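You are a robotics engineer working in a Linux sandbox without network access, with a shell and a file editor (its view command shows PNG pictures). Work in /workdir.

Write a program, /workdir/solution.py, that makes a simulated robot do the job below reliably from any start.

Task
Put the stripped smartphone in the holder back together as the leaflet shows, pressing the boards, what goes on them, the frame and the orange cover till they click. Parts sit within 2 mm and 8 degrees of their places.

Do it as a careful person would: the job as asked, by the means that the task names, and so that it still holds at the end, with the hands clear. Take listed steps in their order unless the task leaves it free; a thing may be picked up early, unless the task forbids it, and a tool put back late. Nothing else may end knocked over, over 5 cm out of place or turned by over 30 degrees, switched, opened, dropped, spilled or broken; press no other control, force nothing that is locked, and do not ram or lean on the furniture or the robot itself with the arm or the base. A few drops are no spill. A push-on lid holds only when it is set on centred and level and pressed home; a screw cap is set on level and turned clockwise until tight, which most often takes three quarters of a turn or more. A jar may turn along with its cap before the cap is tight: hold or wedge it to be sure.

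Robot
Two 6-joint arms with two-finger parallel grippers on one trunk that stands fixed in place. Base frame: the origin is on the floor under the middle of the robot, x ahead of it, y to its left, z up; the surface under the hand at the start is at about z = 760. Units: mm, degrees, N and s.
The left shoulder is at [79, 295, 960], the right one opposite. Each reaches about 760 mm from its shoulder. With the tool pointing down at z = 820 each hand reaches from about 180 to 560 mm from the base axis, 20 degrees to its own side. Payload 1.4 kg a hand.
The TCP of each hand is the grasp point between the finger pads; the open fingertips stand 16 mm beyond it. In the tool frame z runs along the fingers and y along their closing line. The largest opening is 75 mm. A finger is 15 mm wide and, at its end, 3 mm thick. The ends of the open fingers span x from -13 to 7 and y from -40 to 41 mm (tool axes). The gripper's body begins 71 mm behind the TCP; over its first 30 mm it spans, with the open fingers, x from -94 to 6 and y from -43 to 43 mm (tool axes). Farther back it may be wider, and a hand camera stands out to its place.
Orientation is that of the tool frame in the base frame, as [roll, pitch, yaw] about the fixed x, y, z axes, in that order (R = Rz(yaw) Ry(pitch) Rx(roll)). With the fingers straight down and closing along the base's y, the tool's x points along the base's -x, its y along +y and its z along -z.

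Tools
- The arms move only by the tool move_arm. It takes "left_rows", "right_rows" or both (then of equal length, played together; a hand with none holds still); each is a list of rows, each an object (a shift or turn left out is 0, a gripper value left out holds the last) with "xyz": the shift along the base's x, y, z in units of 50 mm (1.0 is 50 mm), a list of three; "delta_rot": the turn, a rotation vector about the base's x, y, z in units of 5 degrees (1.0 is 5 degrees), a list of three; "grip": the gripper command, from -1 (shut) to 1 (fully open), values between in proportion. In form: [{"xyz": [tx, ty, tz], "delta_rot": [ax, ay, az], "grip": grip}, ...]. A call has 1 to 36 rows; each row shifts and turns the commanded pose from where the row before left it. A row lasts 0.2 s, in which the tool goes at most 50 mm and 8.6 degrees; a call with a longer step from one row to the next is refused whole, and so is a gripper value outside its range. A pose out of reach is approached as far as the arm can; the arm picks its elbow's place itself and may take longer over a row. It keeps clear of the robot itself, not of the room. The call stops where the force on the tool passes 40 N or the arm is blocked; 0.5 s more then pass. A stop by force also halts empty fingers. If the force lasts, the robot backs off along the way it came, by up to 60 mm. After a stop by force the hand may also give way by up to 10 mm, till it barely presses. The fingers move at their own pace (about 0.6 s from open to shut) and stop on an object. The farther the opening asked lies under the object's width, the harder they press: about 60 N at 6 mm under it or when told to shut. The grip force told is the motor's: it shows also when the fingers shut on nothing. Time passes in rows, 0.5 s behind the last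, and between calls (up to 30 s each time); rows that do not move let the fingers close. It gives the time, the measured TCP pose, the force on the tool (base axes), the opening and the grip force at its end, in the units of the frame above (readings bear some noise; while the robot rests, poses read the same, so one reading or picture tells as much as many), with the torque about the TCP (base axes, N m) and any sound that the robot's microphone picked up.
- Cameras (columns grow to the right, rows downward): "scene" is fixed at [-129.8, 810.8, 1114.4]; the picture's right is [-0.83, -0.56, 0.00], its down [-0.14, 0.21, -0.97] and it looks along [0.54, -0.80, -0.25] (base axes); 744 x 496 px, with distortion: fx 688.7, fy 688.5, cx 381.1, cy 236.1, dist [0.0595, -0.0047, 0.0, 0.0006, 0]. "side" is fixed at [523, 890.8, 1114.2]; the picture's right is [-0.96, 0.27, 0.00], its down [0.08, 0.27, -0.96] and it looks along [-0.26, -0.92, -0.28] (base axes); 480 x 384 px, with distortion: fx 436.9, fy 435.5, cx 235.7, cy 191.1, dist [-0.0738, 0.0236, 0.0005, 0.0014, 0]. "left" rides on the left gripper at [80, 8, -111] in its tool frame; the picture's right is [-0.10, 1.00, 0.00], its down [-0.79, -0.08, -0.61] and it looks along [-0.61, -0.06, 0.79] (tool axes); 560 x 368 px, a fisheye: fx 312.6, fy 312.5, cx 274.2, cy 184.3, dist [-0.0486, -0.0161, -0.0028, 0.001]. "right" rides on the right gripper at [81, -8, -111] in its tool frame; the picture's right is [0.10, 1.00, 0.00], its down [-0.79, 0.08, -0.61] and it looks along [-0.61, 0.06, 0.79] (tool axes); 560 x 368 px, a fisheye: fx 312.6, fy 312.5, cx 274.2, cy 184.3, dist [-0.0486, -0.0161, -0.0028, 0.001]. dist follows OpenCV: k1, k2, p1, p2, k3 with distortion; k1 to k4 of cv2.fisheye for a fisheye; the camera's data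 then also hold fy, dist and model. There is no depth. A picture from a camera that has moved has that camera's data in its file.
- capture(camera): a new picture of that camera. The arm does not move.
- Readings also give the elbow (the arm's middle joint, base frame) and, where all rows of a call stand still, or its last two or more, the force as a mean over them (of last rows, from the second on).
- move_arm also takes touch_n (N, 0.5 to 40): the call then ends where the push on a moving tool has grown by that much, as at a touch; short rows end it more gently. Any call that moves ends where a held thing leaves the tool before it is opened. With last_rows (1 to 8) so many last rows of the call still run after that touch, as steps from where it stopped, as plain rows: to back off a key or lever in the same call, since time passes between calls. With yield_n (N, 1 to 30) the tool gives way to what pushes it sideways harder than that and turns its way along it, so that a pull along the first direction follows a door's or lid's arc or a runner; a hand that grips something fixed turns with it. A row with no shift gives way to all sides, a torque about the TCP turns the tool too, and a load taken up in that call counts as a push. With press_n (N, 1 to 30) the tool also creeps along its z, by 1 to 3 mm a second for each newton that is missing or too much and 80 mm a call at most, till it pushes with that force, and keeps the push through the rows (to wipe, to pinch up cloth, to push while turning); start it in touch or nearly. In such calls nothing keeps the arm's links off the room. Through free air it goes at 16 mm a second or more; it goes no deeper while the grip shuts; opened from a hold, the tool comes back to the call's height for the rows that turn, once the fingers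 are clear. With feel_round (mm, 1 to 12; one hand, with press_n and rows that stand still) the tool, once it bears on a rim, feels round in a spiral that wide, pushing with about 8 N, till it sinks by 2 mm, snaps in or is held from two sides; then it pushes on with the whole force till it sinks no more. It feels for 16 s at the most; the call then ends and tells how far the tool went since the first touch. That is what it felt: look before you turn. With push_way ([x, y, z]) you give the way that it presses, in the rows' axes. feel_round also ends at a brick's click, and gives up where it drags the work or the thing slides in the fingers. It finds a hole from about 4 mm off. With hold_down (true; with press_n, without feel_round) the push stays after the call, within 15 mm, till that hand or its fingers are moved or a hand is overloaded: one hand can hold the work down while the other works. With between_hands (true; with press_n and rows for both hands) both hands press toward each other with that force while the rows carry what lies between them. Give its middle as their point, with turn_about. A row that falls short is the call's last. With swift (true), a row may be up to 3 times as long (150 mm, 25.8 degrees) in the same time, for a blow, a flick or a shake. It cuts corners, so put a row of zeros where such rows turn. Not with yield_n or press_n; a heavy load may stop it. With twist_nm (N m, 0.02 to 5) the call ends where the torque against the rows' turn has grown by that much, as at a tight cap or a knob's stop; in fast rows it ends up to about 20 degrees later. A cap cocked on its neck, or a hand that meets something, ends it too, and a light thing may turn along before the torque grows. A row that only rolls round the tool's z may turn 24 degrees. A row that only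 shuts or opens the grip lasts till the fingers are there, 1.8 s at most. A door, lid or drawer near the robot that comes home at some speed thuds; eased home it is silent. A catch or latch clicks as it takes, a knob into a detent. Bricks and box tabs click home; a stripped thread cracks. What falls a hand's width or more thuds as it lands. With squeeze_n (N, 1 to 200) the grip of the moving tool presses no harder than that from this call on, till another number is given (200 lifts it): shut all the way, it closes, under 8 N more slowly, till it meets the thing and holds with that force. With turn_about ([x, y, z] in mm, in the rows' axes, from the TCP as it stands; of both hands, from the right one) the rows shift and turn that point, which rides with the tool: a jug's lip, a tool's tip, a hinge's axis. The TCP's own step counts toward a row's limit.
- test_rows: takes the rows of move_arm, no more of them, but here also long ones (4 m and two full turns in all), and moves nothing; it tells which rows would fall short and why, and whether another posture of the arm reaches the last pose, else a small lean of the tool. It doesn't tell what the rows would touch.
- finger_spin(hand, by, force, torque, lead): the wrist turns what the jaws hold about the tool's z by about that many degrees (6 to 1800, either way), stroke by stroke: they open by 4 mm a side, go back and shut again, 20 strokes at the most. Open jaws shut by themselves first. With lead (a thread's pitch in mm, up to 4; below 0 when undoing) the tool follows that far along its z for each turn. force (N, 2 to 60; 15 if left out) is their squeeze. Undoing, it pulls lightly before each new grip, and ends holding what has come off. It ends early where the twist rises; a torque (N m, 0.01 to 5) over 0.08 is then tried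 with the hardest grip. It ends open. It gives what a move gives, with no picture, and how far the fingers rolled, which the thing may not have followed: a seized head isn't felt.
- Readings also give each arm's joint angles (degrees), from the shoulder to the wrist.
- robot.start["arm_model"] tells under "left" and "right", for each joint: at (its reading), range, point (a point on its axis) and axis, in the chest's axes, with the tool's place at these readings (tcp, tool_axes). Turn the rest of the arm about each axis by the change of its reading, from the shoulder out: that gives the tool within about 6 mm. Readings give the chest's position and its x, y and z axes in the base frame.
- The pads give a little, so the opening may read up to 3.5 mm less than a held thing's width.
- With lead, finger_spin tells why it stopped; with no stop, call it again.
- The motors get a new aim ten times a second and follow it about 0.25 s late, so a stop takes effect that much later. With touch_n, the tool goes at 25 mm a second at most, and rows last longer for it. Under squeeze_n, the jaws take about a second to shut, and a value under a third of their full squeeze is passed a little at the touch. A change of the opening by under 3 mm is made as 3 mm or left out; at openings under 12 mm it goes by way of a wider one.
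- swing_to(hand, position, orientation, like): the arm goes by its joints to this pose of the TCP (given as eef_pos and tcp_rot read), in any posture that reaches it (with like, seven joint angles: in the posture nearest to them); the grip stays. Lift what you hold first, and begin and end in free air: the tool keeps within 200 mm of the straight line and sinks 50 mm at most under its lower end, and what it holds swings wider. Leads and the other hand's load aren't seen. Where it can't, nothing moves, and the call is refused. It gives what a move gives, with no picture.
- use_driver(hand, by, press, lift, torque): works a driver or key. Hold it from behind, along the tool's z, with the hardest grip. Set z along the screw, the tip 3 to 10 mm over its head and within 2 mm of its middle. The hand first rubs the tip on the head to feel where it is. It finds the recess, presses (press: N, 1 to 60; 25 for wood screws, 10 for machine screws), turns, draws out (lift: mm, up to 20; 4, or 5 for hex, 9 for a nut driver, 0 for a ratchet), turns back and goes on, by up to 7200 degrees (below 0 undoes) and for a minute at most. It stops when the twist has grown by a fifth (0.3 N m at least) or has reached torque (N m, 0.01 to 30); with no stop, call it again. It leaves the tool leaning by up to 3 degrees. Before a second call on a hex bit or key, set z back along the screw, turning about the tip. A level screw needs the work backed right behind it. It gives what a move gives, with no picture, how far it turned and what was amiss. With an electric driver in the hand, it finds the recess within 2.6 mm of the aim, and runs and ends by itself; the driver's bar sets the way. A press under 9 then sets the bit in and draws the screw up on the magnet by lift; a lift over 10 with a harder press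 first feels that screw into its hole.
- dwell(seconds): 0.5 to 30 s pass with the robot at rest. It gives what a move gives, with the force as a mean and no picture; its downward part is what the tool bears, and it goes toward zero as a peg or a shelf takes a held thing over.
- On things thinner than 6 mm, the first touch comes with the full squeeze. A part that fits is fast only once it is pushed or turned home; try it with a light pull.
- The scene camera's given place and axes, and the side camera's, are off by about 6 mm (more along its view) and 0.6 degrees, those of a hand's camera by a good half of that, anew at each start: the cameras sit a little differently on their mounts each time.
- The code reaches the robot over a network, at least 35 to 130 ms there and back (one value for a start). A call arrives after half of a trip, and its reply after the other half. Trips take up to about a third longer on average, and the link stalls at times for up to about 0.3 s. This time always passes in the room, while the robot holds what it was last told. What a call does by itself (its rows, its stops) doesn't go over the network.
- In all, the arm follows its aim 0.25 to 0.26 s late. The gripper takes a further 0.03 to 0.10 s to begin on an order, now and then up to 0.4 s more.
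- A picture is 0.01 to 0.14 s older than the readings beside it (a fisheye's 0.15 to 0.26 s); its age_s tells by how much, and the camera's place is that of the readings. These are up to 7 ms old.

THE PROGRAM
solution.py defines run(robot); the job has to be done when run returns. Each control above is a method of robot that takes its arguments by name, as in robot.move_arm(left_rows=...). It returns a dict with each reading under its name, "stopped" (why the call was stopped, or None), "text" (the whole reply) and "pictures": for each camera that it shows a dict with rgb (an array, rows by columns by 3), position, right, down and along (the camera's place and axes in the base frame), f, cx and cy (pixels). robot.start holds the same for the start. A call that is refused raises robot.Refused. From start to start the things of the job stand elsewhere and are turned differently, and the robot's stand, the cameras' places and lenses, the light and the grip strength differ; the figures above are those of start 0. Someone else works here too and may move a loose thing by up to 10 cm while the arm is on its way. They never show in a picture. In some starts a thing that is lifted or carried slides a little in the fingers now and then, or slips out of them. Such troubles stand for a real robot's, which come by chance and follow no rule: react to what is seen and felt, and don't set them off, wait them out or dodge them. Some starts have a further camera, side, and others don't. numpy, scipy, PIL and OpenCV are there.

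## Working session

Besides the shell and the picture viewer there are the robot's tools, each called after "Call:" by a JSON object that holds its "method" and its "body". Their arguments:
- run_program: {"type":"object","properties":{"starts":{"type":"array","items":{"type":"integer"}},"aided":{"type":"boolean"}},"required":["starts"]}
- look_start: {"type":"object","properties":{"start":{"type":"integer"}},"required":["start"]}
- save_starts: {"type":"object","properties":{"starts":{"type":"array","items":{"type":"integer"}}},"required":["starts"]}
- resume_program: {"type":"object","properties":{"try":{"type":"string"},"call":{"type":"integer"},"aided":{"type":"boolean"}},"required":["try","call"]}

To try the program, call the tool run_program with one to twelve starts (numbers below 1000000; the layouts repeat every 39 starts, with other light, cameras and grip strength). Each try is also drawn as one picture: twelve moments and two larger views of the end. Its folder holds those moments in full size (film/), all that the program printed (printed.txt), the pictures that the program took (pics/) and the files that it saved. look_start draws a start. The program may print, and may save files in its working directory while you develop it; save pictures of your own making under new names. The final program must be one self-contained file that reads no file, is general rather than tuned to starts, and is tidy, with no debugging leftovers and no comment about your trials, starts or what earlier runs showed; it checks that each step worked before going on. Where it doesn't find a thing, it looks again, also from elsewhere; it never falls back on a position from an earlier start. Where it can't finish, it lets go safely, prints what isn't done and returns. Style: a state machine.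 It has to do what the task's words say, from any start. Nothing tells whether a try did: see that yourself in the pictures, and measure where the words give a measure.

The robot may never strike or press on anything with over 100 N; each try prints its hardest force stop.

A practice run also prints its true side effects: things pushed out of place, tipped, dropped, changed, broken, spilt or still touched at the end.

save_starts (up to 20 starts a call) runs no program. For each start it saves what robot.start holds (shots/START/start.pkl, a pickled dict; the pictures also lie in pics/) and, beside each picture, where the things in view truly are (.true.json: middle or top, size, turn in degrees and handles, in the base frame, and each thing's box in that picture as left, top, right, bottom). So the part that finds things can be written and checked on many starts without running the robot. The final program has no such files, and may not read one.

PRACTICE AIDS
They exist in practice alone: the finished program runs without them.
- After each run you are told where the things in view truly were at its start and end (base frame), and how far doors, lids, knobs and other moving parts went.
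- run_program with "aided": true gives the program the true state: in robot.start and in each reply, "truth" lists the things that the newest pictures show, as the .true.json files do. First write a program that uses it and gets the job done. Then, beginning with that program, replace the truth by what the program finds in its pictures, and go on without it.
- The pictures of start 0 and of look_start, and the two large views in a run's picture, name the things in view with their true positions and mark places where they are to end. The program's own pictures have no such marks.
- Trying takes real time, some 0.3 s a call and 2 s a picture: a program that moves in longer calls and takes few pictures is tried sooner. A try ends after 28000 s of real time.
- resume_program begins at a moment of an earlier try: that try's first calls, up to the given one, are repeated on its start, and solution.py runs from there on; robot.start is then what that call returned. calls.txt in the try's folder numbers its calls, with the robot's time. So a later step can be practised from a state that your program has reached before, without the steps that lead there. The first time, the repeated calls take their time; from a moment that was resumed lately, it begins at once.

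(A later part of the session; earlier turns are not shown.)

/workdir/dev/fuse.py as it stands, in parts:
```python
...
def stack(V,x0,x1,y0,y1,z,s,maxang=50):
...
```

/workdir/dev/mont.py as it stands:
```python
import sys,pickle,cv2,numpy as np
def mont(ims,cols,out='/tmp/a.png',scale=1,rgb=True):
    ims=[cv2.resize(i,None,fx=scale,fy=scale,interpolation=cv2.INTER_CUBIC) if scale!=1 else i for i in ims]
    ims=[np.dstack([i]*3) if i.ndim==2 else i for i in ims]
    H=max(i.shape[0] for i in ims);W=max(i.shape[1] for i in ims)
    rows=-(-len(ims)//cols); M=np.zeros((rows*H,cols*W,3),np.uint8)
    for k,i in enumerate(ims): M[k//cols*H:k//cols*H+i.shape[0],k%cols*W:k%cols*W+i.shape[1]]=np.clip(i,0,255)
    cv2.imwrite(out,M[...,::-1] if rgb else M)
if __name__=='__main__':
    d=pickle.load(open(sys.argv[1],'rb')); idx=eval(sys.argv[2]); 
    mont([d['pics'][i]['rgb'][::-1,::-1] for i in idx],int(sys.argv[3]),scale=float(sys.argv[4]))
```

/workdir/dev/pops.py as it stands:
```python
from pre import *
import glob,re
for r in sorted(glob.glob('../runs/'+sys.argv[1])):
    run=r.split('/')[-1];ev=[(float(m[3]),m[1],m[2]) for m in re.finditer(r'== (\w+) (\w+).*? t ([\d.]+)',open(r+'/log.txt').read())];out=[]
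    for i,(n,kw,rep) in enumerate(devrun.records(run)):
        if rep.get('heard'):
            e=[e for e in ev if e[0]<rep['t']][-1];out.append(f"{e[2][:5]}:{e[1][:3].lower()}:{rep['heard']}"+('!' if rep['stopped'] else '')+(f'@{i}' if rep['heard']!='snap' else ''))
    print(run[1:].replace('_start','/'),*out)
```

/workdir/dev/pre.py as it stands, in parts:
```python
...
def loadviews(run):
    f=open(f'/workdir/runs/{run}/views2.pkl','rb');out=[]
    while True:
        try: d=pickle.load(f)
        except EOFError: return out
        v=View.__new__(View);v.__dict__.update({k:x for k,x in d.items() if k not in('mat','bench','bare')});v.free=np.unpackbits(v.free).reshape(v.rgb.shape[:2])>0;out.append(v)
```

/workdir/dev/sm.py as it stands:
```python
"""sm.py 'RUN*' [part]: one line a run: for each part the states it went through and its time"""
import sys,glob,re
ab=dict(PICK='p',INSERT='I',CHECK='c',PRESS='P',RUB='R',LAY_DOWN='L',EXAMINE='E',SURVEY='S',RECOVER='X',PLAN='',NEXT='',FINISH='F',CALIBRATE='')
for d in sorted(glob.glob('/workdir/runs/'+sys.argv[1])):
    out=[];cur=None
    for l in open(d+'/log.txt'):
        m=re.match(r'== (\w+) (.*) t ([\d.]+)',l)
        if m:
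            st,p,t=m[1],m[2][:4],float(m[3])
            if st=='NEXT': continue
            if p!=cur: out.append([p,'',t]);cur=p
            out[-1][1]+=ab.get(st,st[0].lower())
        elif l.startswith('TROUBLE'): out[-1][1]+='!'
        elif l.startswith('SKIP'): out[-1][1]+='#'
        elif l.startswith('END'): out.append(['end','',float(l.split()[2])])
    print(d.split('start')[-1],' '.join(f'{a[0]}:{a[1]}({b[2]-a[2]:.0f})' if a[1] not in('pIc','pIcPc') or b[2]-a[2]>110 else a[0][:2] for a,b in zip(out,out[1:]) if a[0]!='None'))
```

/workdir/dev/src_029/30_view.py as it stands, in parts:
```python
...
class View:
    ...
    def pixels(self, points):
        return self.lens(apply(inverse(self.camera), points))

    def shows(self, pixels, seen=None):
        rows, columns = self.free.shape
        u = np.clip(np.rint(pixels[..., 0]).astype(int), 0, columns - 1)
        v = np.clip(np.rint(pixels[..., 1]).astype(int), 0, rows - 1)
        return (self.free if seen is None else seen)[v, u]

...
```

Call:
{"method": "run_program", "body": {"starts": [162,178,180,174,182,167,194,170,169,156,186,192]}}

```text
start 162: the program ran to its end; ended at 1702 s after 1128 calls; force stops 0; side effects: none; picture: runs/029_start162/film.png
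truly, at the start (base frame, mm): earpiece middle [307.0, 141.0, 769.0], turned -158.0 degrees; selfie camera middle [456.0, 75.0, 769.0], turned 114.0 degrees; headphone module middle [212.0, -38.0, 764.0], turned 90.0 degrees; vibration motor middle [299.0, 22.0, 769.0], turned -17.0 degrees; slim battery middle [243.0, -256.0, 769.0], turned -157.0 degrees; logic board middle [425.0, 75.0, 776.0], turned -90.0 degrees; charging board middle [440.0, -195.0, 776.0], turned -90.0 degrees; main camera middle [394.0, 118.0, 769.0], turned -16.0 degrees; wide camera middle [334.0, 195.0, 769.0], turned 168.0 degrees; shield can middle [260.0, 75.0, 775.0], turned -90.0 degrees; sim reader middle [260.0, -45.0, 775.0], turned -90.0 degrees; loudspeaker middle [248.0, -196.0, 769.0], turned 131.0 degrees; link strip middle [329.0, -297.0, 769.0], turned 94.0 degrees; connector clip middle [313.0, -135.0, 775.0], turned -90.0 degrees; mid frame middle [416.0, 224.0, 771.0], turned -124.0 degrees; rear cover middle [472.0, -317.0, 771.0], turned -14.0 degrees
truly, at the end (base frame, mm): earpiece middle [410.0, 1.0, 788.0], turned -90.0 degrees; selfie camera middle [393.0, -1.0, 788.0], turned 0.0 degrees; headphone module middle [427.0, -2.0, 788.0], turned -90.0 degrees; vibration motor middle [427.0, -115.0, 788.0], turned -4.0 degrees; slim battery middle [410.0, -75.0, 788.0], turned -90.0 degrees; logic board middle [410.0, -30.0, 788.0], turned -91.0 degrees; charging board middle [404.0, -114.0, 788.0], turned -91.0 degrees; main camera middle [397.0, -19.0, 791.0], turned 180.0 degrees; wide camera middle [422.0, -19.0, 790.0], turned 179.0 degrees; shield can middle [398.0, -38.0, 789.0], turned -89.0 degrees; sim reader middle [423.0, -38.0, 789.0], turned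 -89.0 degrees; loudspeaker middle [397.0, -114.0, 790.0], turned 90.0 degrees; link strip middle [411.0, -75.0, 790.0], turned 91.0 degrees; connector clip middle [411.0, -41.0, 793.0], turned -90.0 degrees; mid frame middle [410.0, -60.0, 790.0], turned -90.0 degrees; rear cover middle [410.0, -60.0, 792.0], turned -90.0 degrees
Not done: earpiece

start 178: the program ran to its end; ended at 2144 s after 1543 calls; force stops 0; side effects: none; picture: runs/029_start178/film.png
truly, at the start (base frame, mm): earpiece middle [393.0, -5.0, 769.0], turned -2.0 degrees; selfie camera middle [525.0, -143.0, 769.0], turned -123.0 degrees; headphone module middle [361.0, 173.0, 764.0], turned -69.0 degrees; vibration motor middle [630.0, -253.0, 769.0], turned 67.0 degrees; slim battery middle [446.0, -264.0, 769.0], turned -50.0 degrees; logic board middle [575.0, 125.0, 776.0], turned -90.0 degrees; charging board middle [590.0, -145.0, 776.0], turned -90.0 degrees; main camera middle [357.0, -79.0, 763.0], turned -124.0 degrees; wide camera middle [446.0, -196.0, 769.0], turned 81.0 degrees; shield can middle [410.0, 125.0, 775.0], turned -90.0 degrees; sim reader middle [410.0, 5.0, 775.0], turned -90.0 degrees; loudspeaker middle [388.0, 88.0, 769.0], turned 125.0 degrees; link strip middle [430.0, -47.0, 769.0], turned 111.0 degrees; connector clip middle [463.0, -85.0, 775.0], turned -90.0 degrees; mid frame middle [418.0, 242.0, 771.0], turned 5.0 degrees; rear cover middle [577.0, -314.0, 771.0], turned -87.0 degrees
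truly, at the end (base frame, mm): earpiece middle [559.0, 52.0, 788.0], turned 90.0 degrees; selfie camera middle [544.0, 71.0, 786.0], turned -172.0 degrees; headphone module middle [596.0, 47.0, 786.0], turned -82.0 degrees; vibration motor middle [576.0, -65.0, 788.0], turned 38.0 degrees; slim battery middle [559.0, -25.0, 788.0], turned -90.0 degrees; logic board middle [559.0, 21.0, 788.0], turned -90.0 degrees; charging board middle [553.0, -64.0, 788.0], turned -90.0 degrees; main camera middle [547.0, 31.0, 791.0], turned -91.0 degrees; wide camera middle [571.0, 31.0, 790.0], turned 89.0 degrees; shield can middle [548.0, 12.0, 789.0], turned -88.0 degrees; sim reader middle [572.0, 13.0, 789.0], turned -92.0 degrees; loudspeaker middle [546.0, -64.0, 790.0], turned 89.0 degrees; link strip middle [560.0, -25.0, 790.0], turned 90.0 degrees; connector clip middle [560.0, 10.0, 793.0], turned -98.0 degrees; mid frame middle [559.0, -10.0, 790.0], turned -90.0 degrees; rear cover middle [409.0, -52.0, 771.0], turned -90.0 degrees
Not done: rear cover

start 180: the program ran to its end; ended at 1715 s after 921 calls; force stops 0; side effects: none; picture: runs/029_start180/film.png
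truly, at the start (base frame, mm): earpiece middle [390.0, -19.0, 769.0], turned -173.0 degrees; selfie camera middle [527.0, 168.0, 769.0], turned 52.0 degrees; headphone module middle [466.0, 431.0, 764.0], turned 19.0 degrees; vibration motor middle [505.0, 226.0, 769.0], turned -178.0 degrees; slim battery middle [363.0, -153.0, 769.0], turned 23.0 degrees; logic board middle [475.0, 225.0, 776.0], turned -90.0 degrees; charging board middle [490.0, -45.0, 776.0], turned -90.0 degrees; main camera middle [260.0, -32.0, 763.0], turned 169.0 degrees; wide camera middle [306.0, -48.0, 769.0], turned 99.0 degrees; shield can middle [310.0, 225.0, 775.0], turned -90.0 degrees; sim reader middle [310.0, 105.0, 775.0], turned -90.0 degrees; loudspeaker middle [278.0, 72.0, 769.0], turned 127.0 degrees; link strip middle [330.0, 228.0, 769.0], turned 141.0 degrees; connector clip middle [363.0, 15.0, 775.0], turned -90.0 degrees; mid frame middle [344.0, 378.0, 771.0], turned -61.0 degrees; rear cover middle [467.0, -157.0, 771.0], turned -90.0 degrees
truly, at the end (base frame, mm): earpiece middle [460.0, 151.0, 788.0], turned -90.0 degrees; selfie camera middle [451.0, 189.0, 769.0], turned 75.0 degrees; headphone module middle [477.0, 148.0, 788.0], turned 90.0 degrees; vibration motor middle [477.0, 35.0, 788.0], turned 16.0 degrees; slim battery middle [363.0, -153.0, 769.0], turned 23.0 degrees; logic board middle [470.0, 76.0, 789.0], turned -177.0 degrees; charging board middle [454.0, 36.0, 788.0], turned -90.0 degrees; main camera middle [260.0, -32.0, 763.0], turned 169.0 degrees; wide camera middle [306.0, -48.0, 769.0], turned 99.0 degrees; shield can middle [306.0, 183.0, 768.0], turned -61.0 degrees; sim reader middle [310.0, 105.0, 775.0], turned -90.0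 degrees; loudspeaker middle [278.0, 72.0, 769.0], turned 127.0 degrees; link strip middle [335.0, 219.0, 769.0], turned 141.0 degrees; connector clip middle [363.0, 15.0, 775.0], turned -90.0 degrees; mid frame middle [344.0, 378.0, 771.0], turned -61.0 degrees; rear cover middle [467.0, -157.0, 771.0], turned -90.0 degrees
Not done: logic board, sim reader, shield can, wide camera, main camera, loudspeaker, battery, link strip, connector clip, mid frame, rear cover

start 174: the program ran to its end; ended at 2195 s after 1517 calls; force stops 0; side effects: none; picture: runs/029_start174/film.png
truly, at the start (base frame, mm): earpiece middle [371.0, 33.0, 769.0], turned 65.0 degrees; selfie camera middle [496.0, -86.0, 769.0], turned -91.0 degrees; headphone module middle [451.0, 204.0, 769.0], turned -120.0 degrees; slim battery middle [409.0, -183.0, 769.0], turned -161.0 degrees; logic board middle [575.0, 125.0, 776.0], turned -90.0 degrees; charging board middle [590.0, -145.0, 776.0], turned -90.0 degrees; main camera middle [435.0, 158.0, 769.0], turned -45.0 degrees; wide camera middle [606.0, 259.0, 769.0], turned 114.0 degrees; shield can middle [410.0, 125.0, 775.0], turned -90.0 degrees; sim reader middle [410.0, 5.0, 775.0], turned -90.0 degrees; loudspeaker middle [533.0, 185.0, 769.0], turned -97.0 degrees; link strip middle [558.0, -182.0, 769.0], turned 48.0 degrees; connector clip middle [463.0, -85.0, 775.0], turned -90.0 degrees; mid frame middle [506.0, 312.0, 771.0], turned 12.0 degrees; rear cover middle [501.0, -326.0, 771.0], turned -69.0 degrees; job board middle [505.0, -10.0, 766.0], turned -90.0 degrees
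truly, at the end (base frame, mm): earpiece middle [561.0, 51.0, 788.0], turned -91.0 degrees; selfie camera middle [543.0, 50.0, 788.0], turned -91.0 degrees; headphone module middle [578.0, 48.0, 788.0], turned 89.0 degrees; vibration motor middle [577.0, -65.0, 788.0], turned -46.0 degrees; slim battery middle [560.0, -25.0, 788.0], turned -91.0 degrees; logic board middle [560.0, 21.0, 788.0], turned -91.0 degrees; charging board middle [553.0, -64.0, 788.0], turned -91.0 degrees; main camera middle [548.0, 31.0, 791.0], turned 178.0 degrees; wide camera middle [572.0, 31.0, 790.0], turned 180.0 degrees; shield can middle [548.0, 13.0, 789.0], turned -89.0 degrees; sim reader middle [573.0, 13.0, 789.0], turned -90.0 degrees; loudspeaker middle [546.0, -63.0, 790.0], turned -91.0 degrees; link strip middle [561.0, -23.0, 790.0], turned 89.0 degrees; connector clip middle [463.0, -85.0, 775.0], turned -90.0 degrees; mid frame middle [506.0, 312.0, 771.0], turned 12.0 degrees; rear cover middle [501.0, -326.0, 771.0], turned -70.0 degrees
Not done: connector clip, mid frame, rear cover, a part that came unclicked

start 182: the program ran to its end; ended at 1265 s after 895 calls; force stops 0; side effects: none; picture: runs/029_start182/film.png
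truly, at the start (base frame, mm): earpiece middle [373.0, -180.0, 769.0], turned 175.0 degrees; selfie camera middle [262.0, -19.0, 763.0], turned 105.0 degrees; headphone module middle [280.0, 249.0, 769.0], turned -104.0 degrees; vibration motor middle [258.0, 166.0, 763.0], turned -109.0 degrees; slim battery middle [325.0, -134.0, 769.0], turned -167.0 degrees; logic board middle [475.0, 225.0, 776.0], turned -90.0 degrees; charging board middle [490.0, -45.0, 776.0], turned -90.0 degrees; main camera middle [401.0, 428.0, 766.0], turned -18.0 degrees; wide camera middle [389.0, -43.0, 769.0], turned 137.0 degrees; shield can middle [310.0, 225.0, 775.0], turned -90.0 degrees; sim reader middle [310.0, 105.0, 775.0], turned -90.0 degrees; loudspeaker middle [330.0, 197.0, 769.0], turned 135.0 degrees; link strip middle [340.0, 312.0, 769.0], turned -145.0 degrees; connector clip middle [363.0, 15.0, 775.0], turned -90.0 degrees; mid frame middle [473.0, 360.0, 771.0], turned -99.0 degrees; rear cover middle [473.0, -156.0, 771.0], turned 146.0 degrees
truly, at the end (base frame, mm): headphone module middle [477.0, 147.0, 788.0], turned -91.0 degrees; slim battery middle [460.0, 75.0, 788.0], turned -91.0 degrees; logic board middle [460.0, 121.0, 788.0], turned -91.0 degrees; charging board middle [454.0, 36.0, 788.0], turned -91.0 degrees; main camera middle [448.0, 131.0, 791.0], turned -91.0 degrees; wide camera middle [473.0, 131.0, 790.0], turned 89.0 degrees; shield can middle [449.0, 112.0, 789.0], turned -91.0 degrees; sim reader middle [473.0, 112.0, 789.0], turned -91.0 degrees; loudspeaker middle [447.0, 36.0, 790.0], turned 90.0 degrees; link strip middle [461.0, 75.0, 790.0], turned -91.0 degrees; connector clip middle [462.0, 110.0, 793.0], turned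 -89.0 degrees; mid frame middle [460.0, 90.0, 790.0], turned -91.0 degrees; rear cover middle [460.0, 90.0, 792.0], turned -91.0 degrees; job board middle [405.0, 90.0, 766.0], turned -90.0 degrees; picture frame strut middle [475.0, -576.0, 798.0], turned to 0.0 degrees (shut -88.0, open 0.0); phone chassis middle [460.0, 90.0, 785.0], turned -91.0 degrees
truly, parts that move: picture frame strut turns from -88 (shut) to 0 (open) degrees: 0 at the start, 0 to 0 on the way, 0 at the end
The phone is assembled.

start 167: the program ran to its end; ended at 1782 s after 1198 calls; force stops 0; side effects: none; picture: runs/029_start167/film.png
truly, at the start (base frame, mm): earpiece middle [411.0, 409.0, 769.0], turned 139.0 degrees; selfie camera middle [340.0, 33.0, 769.0], turned -53.0 degrees; headphone module middle [577.0, 64.0, 769.0], turned 12.0 degrees; vibration motor middle [426.0, 317.0, 769.0], turned -160.0 degrees; slim battery middle [474.0, -50.0, 769.0], turned 32.0 degrees; logic board middle [525.0, 275.0, 776.0], turned -90.0 degrees; charging board middle [540.0, 5.0, 776.0], turned -90.0 degrees; main camera middle [566.0, 343.0, 769.0], turned 132.0 degrees; wide camera middle [305.0, 351.0, 765.0], turned 120.0 degrees; shield can middle [360.0, 275.0, 775.0], turned -90.0 degrees; sim reader middle [360.0, 155.0, 775.0], turned -90.0 degrees; loudspeaker middle [329.0, 275.0, 769.0], turned 16.0 degrees; link strip middle [396.0, -110.0, 769.0], turned 51.0 degrees; connector clip middle [413.0, 65.0, 775.0], turned -90.0 degrees; mid frame middle [500.0, 385.0, 771.0], turned -90.0 degrees; rear cover middle [551.0, -176.0, 771.0], turned 79.0 degrees
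truly, at the end (base frame, mm): slim battery middle [510.0, 125.0, 788.0], turned -90.0 degrees; logic board middle [510.0, 171.0, 788.0], turned -90.0 degrees; link strip middle [398.0, -111.0, 769.0], turned 51.0 degrees; mid frame middle [510.0, 140.0, 790.0], turned -90.0 degrees; rear cover middle [510.0, 140.0, 792.0], turned -90.0 degrees; job board middle [455.0, 140.0, 766.0], turned -90.0 degrees; picture frame strut middle [525.0, -526.0, 798.0], turned to 0.0 degrees (shut -88.0, open 0.0); phone chassis middle [510.0, 140.0, 785.0], turned -90.0 degrees; phone holder middle [510.0, 133.0, 775.0], turned -90.0 degrees; picture frame middle [603.0, -526.0, 818.0], turned 90.0 degrees
truly, parts that move: picture frame strut turns from -88 (shut) to 0 (open) degrees: 0 at the start, 0 to 0 on the way, 0 at the end
Not done: link strip

start 194: the program ran to its end; ended at 1584 s after 1088 calls; force stops 0; side effects: none; picture: runs/029_start194/film.png
truly, at the start (base frame, mm): earpiece middle [302.0, -155.0, 763.0], turned -24.0 degrees; selfie camera middle [579.0, 97.0, 769.0], turned 53.0 degrees; headphone module middle [364.0, 154.0, 769.0], turned 172.0 degrees; vibration motor middle [365.0, 67.0, 769.0], turned -13.0 degrees; slim battery middle [344.0, -93.0, 769.0], turned 14.0 degrees; logic board middle [525.0, 125.0, 776.0], turned -90.0 degrees; charging board middle [540.0, -145.0, 776.0], turned -90.0 degrees; main camera middle [442.0, -30.0, 769.0], turned 136.0 degrees; wide camera middle [347.0, -141.0, 769.0], turned -69.0 degrees; shield can middle [360.0, 125.0, 775.0], turned -90.0 degrees; sim reader middle [360.0, 5.0, 775.0], turned -90.0 degrees; loudspeaker middle [543.0, -333.0, 769.0],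 turned -18.0 degrees; link strip middle [408.0, 97.0, 769.0], turned 70.0 degrees; connector clip middle [413.0, -85.0, 775.0], turned -90.0 degrees; mid frame middle [445.0, 281.0, 771.0], turned -176.0 degrees; rear cover middle [415.0, -276.0, 771.0], turned 111.0 degrees
truly, at the end (base frame, mm): selfie camera middle [493.0, 50.0, 788.0], turned 0.0 degrees; headphone module middle [527.0, 48.0, 788.0], turned -90.0 degrees; vibration motor middle [527.0, -65.0, 788.0], turned -45.0 degrees; slim battery middle [509.0, -25.0, 788.0], turned -91.0 degrees; logic board middle [510.0, 21.0, 788.0], turned -90.0 degrees; charging board middle [503.0, -64.0, 788.0], turned -90.0 degrees; main camera middle [498.0, 31.0, 791.0], turned 179.0 degrees; wide camera middle [522.0, 31.0, 790.0], turned -1.0 degrees; shield can middle [498.0, 12.0, 789.0], turned -92.0 degrees; sim reader middle [523.0, 13.0, 789.0], turned -91.0 degrees; link strip middle [511.0, -25.0, 790.0], turned 90.0 degrees; connector clip middle [511.0, 10.0, 793.0], turned -89.0 degrees; mid frame middle [510.0, -10.0, 790.0], turned -90.0 degrees; rear cover middle [510.0, -10.0, 792.0], turned -90.0 degrees
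The phone is assembled.

start 170: the program ran to its end; ended at 1543 s after 996 calls; force stops 0; side effects: none; picture: runs/029_start170/film.png
truly, at the start (base frame, mm): earpiece middle [229.0, -179.0, 769.0], turned 104.0 degrees; selfie camera middle [216.0, 107.0, 766.0], turned 55.0 degrees; headphone module middle [274.0, -193.0, 769.0], turned 90.0 degrees; vibration motor middle [335.0, -34.0, 769.0], turned -23.0 degrees; slim battery middle [299.0, -255.0, 769.0], turned -132.0 degrees; logic board middle [425.0, 75.0, 776.0], turned -90.0 degrees; charging board middle [440.0, -195.0, 776.0], turned -90.0 degrees; main camera middle [231.0, 30.0, 769.0], turned -140.0 degrees; wide camera middle [474.0, -49.0, 769.0], turned 40.0 degrees; shield can middle [260.0, 75.0, 775.0], turned -90.0 degrees; sim reader middle [260.0, -45.0, 775.0], turned -90.0 degrees; loudspeaker middle [461.0, 74.0, 769.0], turned 28.0 degrees; link strip middle [238.0, -66.0, 769.0], turned 102.0 degrees; connector clip middle [313.0, -135.0, 775.0], turned -90.0 degrees; mid frame middle [354.0, 247.0, 771.0], turned -17.0 degrees; rear cover middle [329.0, -375.0, 771.0], turned -14.0 degrees
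truly, at the end (base frame, mm): selfie camera middle [394.0, -1.0, 788.0], turned 90.0 degrees; vibration motor middle [428.0, -115.0, 788.0], turned -26.0 degrees; slim battery middle [411.0, -75.0, 788.0], turned -90.0 degrees; logic board middle [410.0, -30.0, 788.0], turned -91.0 degrees; charging board middle [404.0, -114.0, 788.0], turned -91.0 degrees; main camera middle [398.0, -19.0, 791.0], turned -180.0 degrees; wide camera middle [423.0, -19.0, 790.0], turned -91.0 degrees; shield can middle [399.0, -38.0, 789.0], turned -90.0 degrees; sim reader middle [424.0, -38.0, 789.0], turned -90.0 degrees; loudspeaker middle [397.0, -114.0, 790.0], turned 89.0 degrees; link strip middle [412.0, -75.0, 790.0], turned 88.0 degrees; connector clip middle [412.0, -41.0, 793.0], turned -89.0 degrees; mid frame middle [410.0, -60.0, 790.0], turned -90.0 degrees; rear cover middle [410.0, -60.0, 792.0], turned -90.0 degrees; job board middle [355.0, -60.0, 766.0], turned -90.0 degrees; phone chassis middle [410.0, -60.0, 785.0], turned -90.0 degrees
The phone is assembled.

start 169: the program ran to its end; ended at 1753 s after 1194 calls; force stops 0; side effects: none; picture: runs/029_start169/film.png
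truly, at the start (base frame, mm): earpiece middle [575.0, 230.0, 769.0], turned -55.0 degrees; selfie camera middle [371.0, 293.0, 769.0], turned 48.0 degrees; headphone module middle [323.0, -62.0, 769.0], turned 12.0 degrees; vibration motor middle [326.0, 316.0, 769.0], turned -37.0 degrees; slim battery middle [328.0, -2.0, 769.0], turned -45.0 degrees; logic board middle [525.0, 275.0, 776.0], turned -90.0 degrees; charging board middle [540.0, 5.0, 776.0], turned -90.0 degrees; main camera middle [429.0, 313.0, 769.0], turned 37.0 degrees; wide camera middle [569.0, 115.0, 769.0], turned 129.0 degrees; shield can middle [360.0, 275.0, 775.0], turned -90.0 degrees; sim reader middle [361.0, 155.0, 776.0], turned -92.0 degrees; loudspeaker middle [566.0, 255.0, 769.0], turned 178.0 degrees; link strip middle [355.0, 133.0, 770.0], turned -125.0 degrees; connector clip middle [413.0, 65.0, 775.0], turned -90.0 degrees; mid frame middle [519.0, 411.0, 771.0], turned 94.0 degrees; rear cover middle [458.0, -119.0, 771.0], turned 25.0 degrees
truly, at the end (base frame, mm): slim battery middle [510.0, 125.0, 788.0], turned -90.0 degrees; logic board middle [510.0, 171.0, 788.0], turned -90.0 degrees; charging board middle [504.0, 86.0, 788.0], turned -90.0 degrees; main camera middle [498.0, 181.0, 791.0], turned -1.0 degrees; wide camera middle [522.0, 181.0, 790.0], turned 89.0 degrees; shield can middle [499.0, 162.0, 789.0], turned -91.0 degrees; sim reader middle [524.0, 163.0, 789.0], turned -91.0 degrees; loudspeaker middle [497.0, 86.0, 790.0], turned -89.0 degrees; link strip middle [512.0, 125.0, 791.0], turned 89.0 degrees; connector clip middle [512.0, 160.0, 793.0], turned -62.0 degrees; mid frame middle [510.0, 140.0, 790.0], turned -90.0 degrees; rear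 cover middle [510.0, 140.0, 792.0], turned -90.0 degrees; job board middle [455.0, 140.0, 766.0], turned -90.0 degrees; picture frame strut middle [525.0, -526.0, 798.0], turned to 0.0 degrees (shut -88.0, open 0.0); phone chassis middle [510.0, 140.0, 785.0], turned -90.0 degrees; phone holder middle [510.0, 133.0, 775.0], turned -90.0 degrees
truly, parts that move: picture frame strut turns from -88 (shut) to 0 (open) degrees: 0 at the start, 0 to 0 on the way, 0 at the end
Not done: a part that came unclicked

start 156: the program ran to its end; ended at 1249 s after 870 calls; force stops 0; side effects: none; picture: runs/029_start156/film.png
truly, at the start (base frame, mm): earpiece middle [492.0, 318.0, 769.0], turned 104.0 degrees; selfie camera middle [405.0, -130.0, 769.0], turned 54.0 degrees; headphone module middle [312.0, -162.0, 769.0], turned -109.0 degrees; vibration motor middle [362.0, 91.0, 769.0], turned 52.0 degrees; slim battery middle [483.0, -216.0, 769.0], turned -177.0 degrees; logic board middle [475.0, 175.0, 776.0], turned -90.0 degrees; charging board middle [490.0, -95.0, 776.0], turned -90.0 degrees; main camera middle [452.0, 376.0, 766.0], turned 7.0 degrees; wide camera middle [476.0, 225.0, 769.0], turned -7.0 degrees; shield can middle [310.0, 175.0, 775.0], turned -90.0 degrees; sim reader middle [310.0, 55.0, 775.0], turned -90.0 degrees; loudspeaker middle [528.0, 175.0, 769.0], turned 100.0 degrees; link strip middle [292.0, 224.0, 769.0], turned 39.0 degrees; connector clip middle [363.0, -35.0, 775.0], turned -90.0 degrees; mid frame middle [385.0, 354.0, 771.0], turned 103.0 degrees; rear cover middle [403.0, -229.0, 771.0], turned -99.0 degrees
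truly, at the end (base frame, mm): earpiece middle [460.0, 101.0, 788.0], turned 90.0 degrees; headphone module middle [498.0, 102.0, 785.0], turned -22.0 degrees; slim battery middle [460.0, 25.0, 788.0], turned -90.0 degrees; logic board middle [460.0, 71.0, 788.0], turned -90.0 degrees; charging board middle [454.0, -14.0, 788.0], turned -90.0 degrees; main camera middle [448.0, 81.0, 791.0], turned 180.0 degrees; wide camera middle [472.0, 81.0, 790.0], turned -1.0 degrees; shield can middle [449.0, 62.0, 789.0], turned -91.0 degrees; sim reader middle [473.0, 63.0, 789.0], turned -88.0 degrees; loudspeaker middle [447.0, -14.0, 790.0], turned 89.0 degrees; link strip middle [461.0, 25.0, 790.0], turned -90.0 degrees; connector clip middle [461.0, 60.0, 793.0], turned -89.0 degrees; mid frame middle [460.0, 40.0, 790.0], turned -90.0 degrees; rear cover middle [460.0, 40.0, 792.0], turned -90.0 degrees; job board middle [405.0, 40.0, 766.0], turned -90.0 degrees; picture frame strut middle [475.0, -626.0, 798.0], turned to 0.0 degrees (shut -88.0, open 0.0)
truly, parts that move: picture frame strut turns from -88 (shut) to 0 (open) degrees: 0 at the start, 0 to 0 on the way, 0 at the end
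The phone is assembled.

start 186: the program ran to its end; ended at 2118 s after 1475 calls; force stops 0; side effects: none; picture: runs/029_start186/film.png
truly, at the start (base frame, mm): earpiece middle [512.0, 275.0, 769.0], turned -111.0 degrees; selfie camera middle [645.0, 293.0, 769.0], turned -177.0 degrees; headphone module middle [484.0, 270.0, 769.0], turned 169.0 degrees; vibration motor middle [475.0, 35.0, 769.0], turned 45.0 degrees; slim battery middle [628.0, -168.0, 769.0], turned -154.0 degrees; logic board middle [625.0, 225.0, 776.0], turned -90.0 degrees; charging board middle [640.0, -45.0, 776.0], turned -90.0 degrees; main camera middle [431.0, 35.0, 769.0], turned -47.0 degrees; wide camera middle [603.0, -47.0, 769.0], turned -170.0 degrees; shield can middle [460.0, 225.0, 775.0], turned -90.0 degrees; sim reader middle [460.0, 105.0, 775.0], turned -90.0 degrees; loudspeaker middle [423.0, 86.0, 769.0], turned 53.0 degrees; link strip middle [446.0, 309.0, 766.0], turned -155.0 degrees; connector clip middle [513.0, 15.0, 775.0], turned -90.0 degrees; mid frame middle [561.0, 414.0, 771.0], turned 14.0 degrees; rear cover middle [489.0, -166.0, 771.0], turned -43.0 degrees
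truly, at the end (base frame, mm): earpiece middle [610.0, 151.0, 788.0], turned -92.0 degrees; selfie camera middle [593.0, 150.0, 788.0], turned 178.0 degrees; headphone module middle [627.0, 148.0, 788.0], turned 90.0 degrees; vibration motor middle [627.0, 35.0, 788.0], turned 69.0 degrees; slim battery middle [619.0, 75.0, 791.0], turned -92.0 degrees; logic board middle [610.0, 121.0, 788.0], turned -90.0 degrees; charging board middle [604.0, 36.0, 788.0], turned -89.0 degrees; main camera middle [598.0, 131.0, 791.0], turned -90.0 degrees; wide camera middle [622.0, 131.0, 790.0], turned 179.0 degrees; shield can middle [601.0, 88.0, 787.0], turned -107.0 degrees; sim reader middle [623.0, 113.0, 789.0], turned -88.0 degrees; loudspeaker middle [597.0, 36.0, 790.0], turned 91.0 degrees; link strip middle [446.0, 305.0, 769.0], turned -165.0 degrees; connector clip middle [513.0, 15.0, 775.0], turned -88.0 degrees; mid frame middle [561.0, 414.0, 771.0], turned 14.0 degrees; rear cover middle [451.0, -181.0, 771.0], turned -56.0 degrees
Not done: shield can, link strip, connector clip, mid frame, rear cover

start 192: the program ran to its end; ended at 2120 s after 1447 calls; force stops 0; side effects: none; picture: runs/029_start192/film.png
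truly, at the start (base frame, mm): earpiece middle [525.0, -200.0, 769.0], turned 123.0 degrees; selfie camera middle [660.0, 221.0, 769.0], turned -177.0 degrees; headphone module middle [658.0, -180.0, 769.0], turned -107.0 degrees; vibration motor middle [464.0, 155.0, 769.0], turned 64.0 degrees; slim battery middle [457.0, -143.0, 769.0], turned 118.0 degrees; logic board middle [625.0, 125.0, 776.0], turned -90.0 degrees; charging board middle [640.0, -145.0, 776.0], turned -90.0 degrees; main camera middle [682.0, 284.0, 769.0], turned -141.0 degrees; wide camera middle [489.0, 187.0, 769.0], turned -119.0 degrees; shield can middle [460.0, 125.0, 775.0], turned -90.0 degrees; sim reader middle [460.0, 5.0, 775.0], turned -90.0 degrees; loudspeaker middle [561.0, -186.0, 769.0], turned 26.0 degrees; link strip middle [457.0, -34.0, 769.0], turned -27.0 degrees; connector clip middle [513.0, -85.0, 775.0], turned -90.0 degrees; mid frame middle [564.0, 294.0, 771.0], turned -114.0 degrees; rear cover middle [574.0, -325.0, 771.0], turned -123.0 degrees
truly, at the end (base frame, mm): earpiece middle [558.0, 34.0, 786.0], turned 76.0 degrees; selfie camera middle [563.0, 24.0, 788.0], turned 167.0 degrees; headphone module middle [573.0, 27.0, 790.0], turned -104.0 degrees; vibration motor middle [546.0, -83.0, 791.0], turned 29.0 degrees; slim battery middle [457.0, -143.0, 769.0], turned 118.0 degrees; logic board middle [551.0, 4.0, 787.0], turned -104.0 degrees; charging board middle [525.0, -76.0, 786.0], turned -104.0 degrees; main camera middle [681.0, 284.0, 769.0], turned -141.0 degrees; wide camera middle [564.0, 12.0, 791.0], turned 165.0 degrees; shield can middle [538.0, -1.0, 785.0], turned -103.0 degrees; sim reader middle [543.0, -30.0, 786.0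], turned -92.0 degrees; loudspeaker middle [561.0, -186.0, 769.0], turned 27.0 degrees; link strip middle [521.0, -52.0, 769.0], turned -24.0 degrees; connector clip middle [511.0, -86.0, 775.0], turned -89.0 degrees; mid frame middle [478.0, 49.0, 771.0], turned -120.0 degrees; rear cover middle [574.0, -325.0, 771.0], turned -122.0 degrees
Not done: selfie camera, sim reader, main camera, loudspeaker, battery, link strip, connector clip, mid frame, rear cover
```

```bash
cd /workdir/dev; sed -i "s/FINISH='F',/FINISH='F',REVIEW='V',/" sm.py; python sm.py '029*'; python pops.py '029*' | head -60; cat lg rc.py
```

```text
156 he se ea vi ch lo si shie:pIcRcPc(95) wi main:EpLpIc(108) lo ba li co mi re
162 head:EpXEpLEpLEpIc(272) self:EpIc(120) earp:pIcESESSE#(289) vi ch lo si sh wide:EpIc(68) main:pXEpIc(110) lo ba li co mi rear:pIcPc(112)
167 head:pLpIc(151) se ea vibr:pEEpIc(87) ch lo sim :pILpIcPc(276) sh wide:EpLEpLEpIc(187) main:ppIc(65) lo ba link:pXESEESE#(193) conn:pXEpIc(76) mid :pIc(120) rear:pLpIc(97)
169 head:EpIc(111) se ea vi ch lo si sh wide:EpIc(90) ma lo ba link:pEEpIcPcVcPcV(122) sim :cPcV(27) shie:cPcV(28) loud:cPcV(28) char:cPcV(31) wide:cPcV(30) main:cPcV(27) logi:cPcV(34) conn:pIcPcVcPcV(94) sim :cPcV(32) shie:cPcV(28) wide:cPcV(29) main:cPcV(28) logi:cPcV(32) link:cPcV(24) loud:cPcV(33) char:cPcV(32) mi rear:pLpIc(104)
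170 he self:EEEEEpLESEpLEpIc(310) ea vi ch lo si sh wide:EpIc(78) main:pIcPcVcPcV(116) shie:cPc(18) lo batt:pIcRc(81) li conn:pXEpIc(73) mid :pIc(122) re
174 he self:pILpIcRcRc(242) earp:EpIcRcRcRcpLpIc(286) vibr:ESEpLEpLEpLEpIc(333) ch lo si shie:pIcPc(165) wide:pIcPcRcPcpIc(272) main:pESpIc(136) lo ba link:pIcPcVcPcV(99) loud:cPcV(26) shie:cPcV(25) char:cPcV(31) sim :cPcV(26) main:cPcV(34) wide:cPcV(26) logi:cPcV(26)
178 head:EpLEpLEpLEpLEpILpIcRcRc(568) self:pIcRc(107) ea vibr:EpIc(74) ch lo sim :pIcPc(131) shie:pIcPc(113) wi main:EpIc(165) lo ba li conn:pIcPc(120) mid :pILpEEpIc(264) rear:pL(45)
180 head:EpXEpL!XESEpLEpLEpIcRc(426) self:pIcRcRc(100) ea vibr:pEpIcESpLpIc(402) ch logi:pESSSSSSSSSSF(635)
182 he self:EpIc(68) earp:pLpIc(110) vibr:EpIc(64) ch lo si sh wi main:EpLEpLEpIc(183) lo ba li co mi rear:pIcPc(116)
186 head:pIc(113) se ea vibr:pIcRc(142) char:pLpIc(105) lo sim :pIcPc(138) shie:pIcPcESESE#(263) wide:EEpLpIc(204) main:EpIc(96) loud:EpIc(160) batt:ESEpLpIc(306) link:pI!XESpXEEpXE!#(204) conn:ESE(88)
192 head:pLpIcRc(185) self:pIcRcRcRcRcpESE#(251) earp:pLpIcRcRc(157) vi ch logi:pIcPc(131) sim :pILpIcESESEp#(546) shie:pILpXEpIcPc(334) wi main:E(17) conn:ppEEE(59) main:ESE(94) mid :pL(44) main:pE#(23)
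194 he self:pILpIc(197) earp:EpLEpLEppLEppLEpIc(336) vibr:ppXEpIc(106) ch lo si sh wi ma loud:EpIc(77) batt:pIcRc(87) li co mi re
29/156 charg:ins:snap logic:ins:snap sim:pre:snap shiel:pre:snap wide:ins:snap main:ins:snap louds:ins:snap link:pre:snap conne:ins:snap mid:ins:snap rear:ins:snap
29/162 charg:ins:snap logic:ins:snap sim:pre:snap shiel:pre:snap wide:ins:snap main:ins:snap louds:ins:snap link:pre:snap conne:ins:snap mid:ins:snap rear:pre:snap
29/167 charg:ins:snap logic:ins:snap sim:pre:snap shiel:pre:snap wide:ins:snap main:ins:snap louds:ins:snap conne:ins:snap mid:ins:snap rear:ins:snap
29/169 charg:ins:snap logic:ins:snap sim:pre:snap shiel:pre:snap wide:ins:snap main:ins:snap louds:ins:snap link:pre:snap link:pre:pop@715 link:pre:snap link:pre:pop@730 conne:ins:snap conne:ins:pop@874 conne:pre:snap conne:pre:pop@889 conne:pre:snap conne:pre:pop@906 mid:ins:snap, snap@1118 rear:ins:snap
29/170 charg:ins:snap logic:ins:snap sim:pre:snap shiel:pre:snap wide:ins:snap main:ins:snap main:ins:pop@624 shiel:pre:snap louds:ins:snap link:pre:snap conne:ins:snap mid:ins:snap rear:ins:snap
29/174 charg:ins:snap! logic:ins:snap! sim:pre:snap! shiel:pre:snap wide:ins:snap! main:ins:snap! louds:ins:snap! link:pre:snap! link:pre:pop@1373 link:pre:snap! link:pre:pop@1392
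29/178 charg:ins:snap! logic:ins:snap! sim:pre:snap! shiel:pre:snap! wide:ins:snap! main:ins:snap louds:ins:snap louds:ins:pop@1101 louds:pre:snap link:pre:snap! conne:pre:snap! mid:ins:snap!
29/180 charg:ins:snap
29/182 charg:ins:snap logic:ins:snap sim:pre:snap shiel:pre:snap wide:ins:snap main:ins:snap louds:ins:snap link:pre:snap conne:ins:snap mid:ins:snap rear:pre:snap
29/186 charg:ins:snap! logic:pre:snap! sim:pre:snap! wide:ins:snap! main:ins:snap! louds:ins:snap!
29/192 charg:ins:snap! logic:pre:snap! shiel:pre:snap! wide:ins:snap!
29/194 charg:ins:snap logic:ins:snap sim:pre:snap shiel:pre:snap wide:ins:snap main:ins:snap louds:ins:snap link:pre:snap conne:ins:snap mid:ins:snap rear:ins:snap!
#!/bin/bash
# lg RUN [from-regex] [lines]
sed -n "/${2:-CALIB}/,\$p" /workdir/runs/$1/log.txt | grep -v "== NEXT" | sed 's/ cpu [0-9]*//; s/  */ /g; s/\[ /[/g' | head -${3:-400}
"""rc.py RUN t0 t1: calls between two times"""
import sys,numpy as np,devrun
np.set_printoptions(precision=1,suppress=True,linewidth=200)
run,t0,t1=sys.argv[1],float(sys.argv[2]),float(sys.argv[3]);t=0
for n,(name,kw,r) in enumerate(devrun.records(run)):
    t=r.get('t',t)
    if t<t0: continue
    if t>t1: break
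    if name=='capture': print(n,'cap',end=' | ');continue
    if name!='move_arm': print(n,name);continue
    a='left' if 'left_rows' in kw else 'right';rows=kw[a+'_rows']
    if 'refused' in r: print(n,r);continue
    print(n,t,a[0],len(rows),'g' ,None if 'grip' not in rows[0] else round((rows[0]['grip']+1)*37.5,1),'sq',kw.get('squeeze_n'),np.array(r[a+'_eef_pos']),'F',np.array(r[a+'_force']),'w',r[a+'_width'],r[a+'_grasp_force'],r['stopped'] or '',r.get('heard') or '')
```

```bash
cd /workdir/dev; cat fv.py over.py; ./lg 029_start156 'PLAN head' 110
```

```text
"""fv.py RUN n1-n2 ... [-k scale] [-o]: full views (kept) by call number with optional overlay of .part"""
from over import *
A=sys.argv[1:];ov='-o' in A;A=[a for a in A if a!='-o'];k=1.6
if '-k' in A: i=A.index('-k');k=float(A[i+1]);del A[i:i+2]
ims=[];PT={p.name:p for p in make_parts()}
for a in A:
    if 'start' in a: V=loadviews(a);continue
    lo,hi=(list(map(int,a.split('-')))*2)[:2]
    for v in V:
        if lo<=v.n<=hi:
            im=cv2.resize(np.clip(v.rgb*1.25,0,255).astype(np.uint8),None,fx=k,fy=k,interpolation=cv2.INTER_CUBIC)
            if ov and hasattr(v,'part'):
                part=PT[v.tag[1]];E=part.edges_from(apply(inverse(v.part),v.eye));px=v.pixels(apply(v.part,E[:,:3]))
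                for u in (px[v.shows(px)]+.5)*k-.5: cv2.circle(im,tuple(int(round(x)) for x in u),1,(0,255,0),-1)
            im=im[int(20*k):int(300*k),int(100*k):int(460*k)][::-1,::-1].copy();cv2.putText(im,str(v.n),(3,18),0,.6,(255,255,0),2);ims.append(im)
mont(ims,max(1,int(1800/360/k)))
"""over.py RUN partprefix [indices] [-p]: overlays of fitted part edges on the kept views"""
from pre import *
from mont import mont
def draw(v,part,p,k=5,half=None,plain=False,label=None):
    c=v.pixels(apply(p,part.middle));half=half or int(max(30,part.radius*2.6))
    M=np.array([[k,0,k*(half-c[0])],[0,k,k*(half-c[1])]],float)
    im=cv2.warpAffine(v.rgb,M,(int(2*half*k),)*2,flags=cv2.INTER_CUBIC);im=np.clip(im*1.3,0,255).astype(np.uint8)
    if not plain:
        E=part.edges_from(apply(inverse(p),v.camera[:3,3]));px=v.pixels(apply(p,E[:,:3]));ok=v.shows(px)
        sight=unit(apply(inverse(p),v.camera[:3,3])-E[:,:3]);ok&=((sight*E[:,12:15]).sum(1)>.03)|((sight*E[:,15:18]).sum(1)>.03)
        for u in px[ok]@M[:,:2].T+M[:,2]: cv2.circle(im,tuple(int(round(x)) for x in u),1,(0,255,0),-1)
    for ax,col in((np.array([0,part.half[1]+4,part.height]),(255,0,255)),):
        u=v.pixels(apply(p,ax))@M[:,:2].T+M[:,2];cv2.circle(im,tuple(int(x) for x in u),3,col,-1)
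    im=im[::-1,::-1].copy();cv2.putText(im,str(label or v.n),(3,14),0,.5,(255,255,0),1)
    return im
if __name__=='__main__':
    plain='-p' in sys.argv;A=[a for a in sys.argv if a!='-p'];ims=[]
    for run in A[1].split(','):
        part=[p for p in make_parts() if p.name.startswith(A[2])][0]
        V=[v for v in loadviews(run) if v.tag[1]==part.name and hasattr(v,'part')]
        idx=eval(A[3]) if len(A)>3 else range(len(V))
        ims+=[draw(V[i],part,V[i].part,5 if part.radius<20 else 2.5 if part.radius<50 else 1.5,plain=plain) for i in idx if i<len(V)]
    mont(ims,max(1,1800//ims[0].shape[1]))
== PLAN headphone module t 41.7
 hold ('left', 0, -90, 2) -2.7 (0, 0) False
== PICK headphone module t 41.7
 spot 1.1 [-0.19 -0.35 0. 0. 0. -4.02]
 near share 0.64 like 0.51 [0.23 0.05 0. -0. 0. -2.92]
 near share 0.61 like 0.48 [-0.07 -0.17 0. -0. -0. 0.88]
 at grasp 10 [-0.83 0.16 -1.22 0.38 -0.05 0.83] [60.85 60.44 55.74 47.74 73.47 -49.7 ]
 held share 0.55 like 0.44 [0.15 -0.01 -0.14 1.28 0.03 -0.13]
 shut -1.1 out 4.59 3.0
== INSERT headphone module t 104.3
 q [24.47 43.55 80.87 44.58 71.44 -65.09]
 held share 0.59 like 0.45 [0. -0.63 0.84 0.46 -0.02 -0.04]
 landed 3 [-0.42 -0.36 3.51] -> [-0.88 -1.01 1.88] yaw -0.4
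 dragged 0 [1.8]
 dragged 1 [-1.28 1.29 1.63 1.87 2.26 2.68]
 cornered [1. 1.] [0.63 -1.44 0.46] yaw -0.2
 level [0.84 -1.55 0.16 -0.76 0.73 -0.18]
 opened 2.9 0.0 [0. -0.21 0.1 ] {'snap': 0, 'pop': 0}
== CHECK headphone module t 135.3
 check share 0.64 like 0.67 [0.6 0.28 0.15 0.3 1.63 -1.87]
== PLAN selfie camera t 142.4
 hold ('left', 0, -90, 2) -1.3 (0, 0) False
== PICK selfie camera t 142.4
 spot 0.8 [0.26 -0.78 0. 0. 0. 1.34]
 near share 0.89 like 0.57 [-0. 0.04 -0. -0. 0. -1.87]
 near share 0.87 like 0.56 [0.13 -0.06 0. -0. 0. 1.49]
 at grasp 10 [0.14 0.06 -0.78 0.29 -0.02 1.36] [52.61 64.07 49.39 44.38 94.16 12.96]
 held share 0.73 like 0.55 [0.01 -0. -0.04 0.25 0.09 0.15]
 shut -1.3 out 3.91 3.0
== INSERT selfie camera t 171.5
 q [26.34 37.1 92.32 39.53 71.41 -63.32]
 held share 0.61 like 0.56 [-0. -0.07 -0.01 1.31 -0.02 -0.03]
 landed 4 [0.11 0.65 4.25] -> [0.03 0.88 0.78] yaw -0.5
 dragged 0 [2.23]
 dragged 1 [1.99]
 cornered [1. 1.] [0.99 -0.81 0.2 ] yaw -0.6
 level [0.86 -0.66 -0.5 -0.9 0.62 -0.28]
 opened 2.7 0.1 [-1.79 0.23 -0.15] {'snap': 0, 'pop': 0}
== CHECK selfie camera t 197.0
 check share 0.85 like 0.57 [0.31 0.01 0.65 -4.67 2.07 -3.15]
== PLAN earpiece t 204.0
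 hold ('left', 0, -90, 0) -3.2 (0, 0) False
== PICK earpiece t 204.0
 spot 0.82 [-0.3 -0.65 0. 0. 0. 2.68]
 near share 0.58 like 0.17 [-1.67 -0.46 0. 0. 0. -0.45]
 near share 0.79 like 0.20 [-2.21 -0.01 -0. -0. 0. 1.08]
 at grasp 2 [0.12 1.69 -0.27 0.61 0.23 0.73] [3.05 46.39 84.59 47.4 89.57 -73.07]
 held share 0.79 like 0.48 [-0.28 -0.02 2.04 0.33 -0.25 -0.38]
 shut -0.95 out 1.36 3.0
 near share 0.76 like 0.24 [0.31 -0.06 -0. 0. -0. -1.05]
 at grasp 6 [0.06 0.1 -0.43 0.18 0.07 -0.75] [3.1 45.95 85.35 46.61 89.59 -72.6 ]
 held share 0.78 like 0.56 [0.16 -0.01 -0.13 0.39 0.04 -0.05]
 shut -1.25 out 3.72 3.0
== INSERT earpiece t 234.9
 q [31.56 48.31 71.44 56.71 89.09 -59.55]
 held share 0.66 like 0.69 [0.07 -0.09 -0.19 0.82 0.03 0.01]
 landed 4 [-0.56 0.37 3.03] -> [-1.22 0.41 0.1 ] yaw 0.3
 dragged 0 [2.43]
 dragged 1 [0.77 1.85]
 cornered [-1. 1.] [0.38 -0.7 -0.8 ] yaw 0.6
 level [-0.36 -0.54 -0.93 -1.29 -0.18 -0.18]
 opened 2.75 0.0 [2.26 -0.02 2.55] {'snap': 0, 'pop': 0}
== CHECK earpiece t 263.4
 check share 0.68 like 0.55 [-0.22 0.16 0.45 0.18 0.17 -0.03]
== PLAN vibration motor t 270.1
 hold ('right', 0, 90, 1) -2.9 (0, 0) False
== PICK vibration motor t 270.1
 spot 0.68 [-0.94 0.97 0. 0. 0. -4.02]
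 near share 0.98 like 0.58 [-0.09 0.1 -0. 0. 0. -0. ]
 near share 0.96 like 0.55 [-0.08 -0.04 -0. -0. 0. 0. ]
 at grasp 7 [-0.16 0.32 0.11 -0.17 -0.11 0.04] [54.44 59.46 57.61 62.15 79.36 -92.77]
 held share 0.88 like 0.35 [0.01 -0.01 -0.05 -0.1 -0.01 -0. ]
 shut -1.45 out 2.97 3.0
== INSERT vibration motor t 299.9
 q [36.44 61.44 45.39 65.72 82. -54.59]
 held share 0.87 like 0.71 [-0.03 -0.08 0.06 -0.88 -0.1 -0.01]
 landed 5 [-0.1 -0.61 3.32] -> [-0.66 0.11 0.14] yaw -0.5
 dragged 0 [2.48]
 dragged 1 [0.33 1.49 2.02]
 cornered [-1. -1.] [0.58 -0.62 -0.88] yaw -0.5
 level [-0.77 0.35 -0.42 0.78 0.2 -0.04]
 opened 2.85 0.2 [0.39 -0.1 0.2 ] {'snap': 0, 'pop': 0}
== CHECK vibration motor t 332.1
 check share 0.92 like 0.51 [-0.57 0.4 0.2 -0.25 -0.45 0. ]
== PLAN charging board t 338.9
 hold ('right', 1, 0, 1) -3.8 (6.75, -7.9) False
== PICK charging board t 338.9
 spot 0.74 [-0.04 0.75 0. 0. 0. 3.91]
 near share 0.79 like 0.34 [0. 0.01 -0. 0.01 -0. -0.01]
 near share 0.77 like 0.34 [0.02 -0. 0. 0. -0. 0.06]
 at grasp 3 [-0. -0.11 0.12 -0.12 0.29 0.03] [24.1 55.51 64.53 50.02 93.77 22.64]
 held share 0.84 like 0.14 [0.07 0.08 0.72 -0.03 -0.61 -0.01]
 shut -1.4 out 1.88 2.7
== INSERT charging board t 358.1
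 q [34.39 55.71 57.19 56.9 95.08 32.23]
 held share 0.77 like 0.20 [0.43 0.12 -0.54 0.1 -0.04 -0.17]
 landed 1 [-0.44 -0.51 3.18] -> [1.05 0.9 0.91] yaw -0.2
 dragged 0 [2.43]
 dragged 1 [1.58]
 cornered [-1. -1.] [1.06 0.06 -0.24] yaw -0.2
 level [-0.47 -0.02 0.47 1.01 -0.36 -0.18]
 pressed [0.3 0.7 20.4] True [-1.94 -1.38 -5.56]
 opened 3.5 0.0 [-0.09 0.22 0.2 ] {'snap': 1, 'pop': 0}
== CHECK charging board t 390.8
== PLAN logic board t 390.8
 hold ('left', 0, 90, 0) -6.6 (0, 0.1) False
== PICK logic board t 390.8
 spot 0.32 [0.8 -0.03 0. 0. 0. -2.34]
 near share 0.74 like 0.32 [0.16 -0. 0.01 0. -0. -0.01]
 near share 0.72 like 0.32 [-0.02 -0.02 0.01 0. -0. -0.07]
```

```bash
cd /workdir/dev; cat > ph.py <<'E'
"""ph.py RUN [n0 n1 [step]] [-r x0,x1,y0,y1,z]: the phone from straight above in each kept view"""
from pre import *
from mont import mont
A=sys.argv[1:];R=(-50,50,-80,90,23)
if '-r' in A: i=A.index('-r');R=eval(A[i+1]);del A[i:i+2]
V=loadviews(A[0]);n0,n1,st=(list(map(int,A[1:]))+[0,9999,1][len(A)-1:])
k=min(4,300/max(R[1]-R[0],R[3]-R[2]));x,y=np.arange(R[0],R[1],1/k),np.arange(R[3],R[2],-1/k)
G=np.stack(np.broadcast_arrays(x[None],y[:,None],float(R[4])),-1);ims=[]
for v in V:
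    if not n0<=v.n<=n1: continue
    px=v.pixels(G).astype(np.float32)
    if v.shows(px.reshape(-1,2)[::37]).mean()<.35: continue
    im=cv2.remap(v.rgb,px[...,0],px[...,1],cv2.INTER_CUBIC);im=np.clip(im*1.35,0,255).astype(np.uint8);cv2.putText(im,f'{v.n} {(v.tag[1] or "")[:5]}',(2,13),0,.45,(255,255,0),1);ims.append(im)
ims=ims[::st][:60];print(len(ims));mont(ims,max(1,1800//ims[0].shape[1]))
E
python ph.py 029_start156 60 9999 2 -r '(-45,55,25,85,24)'
```

```text
56
```

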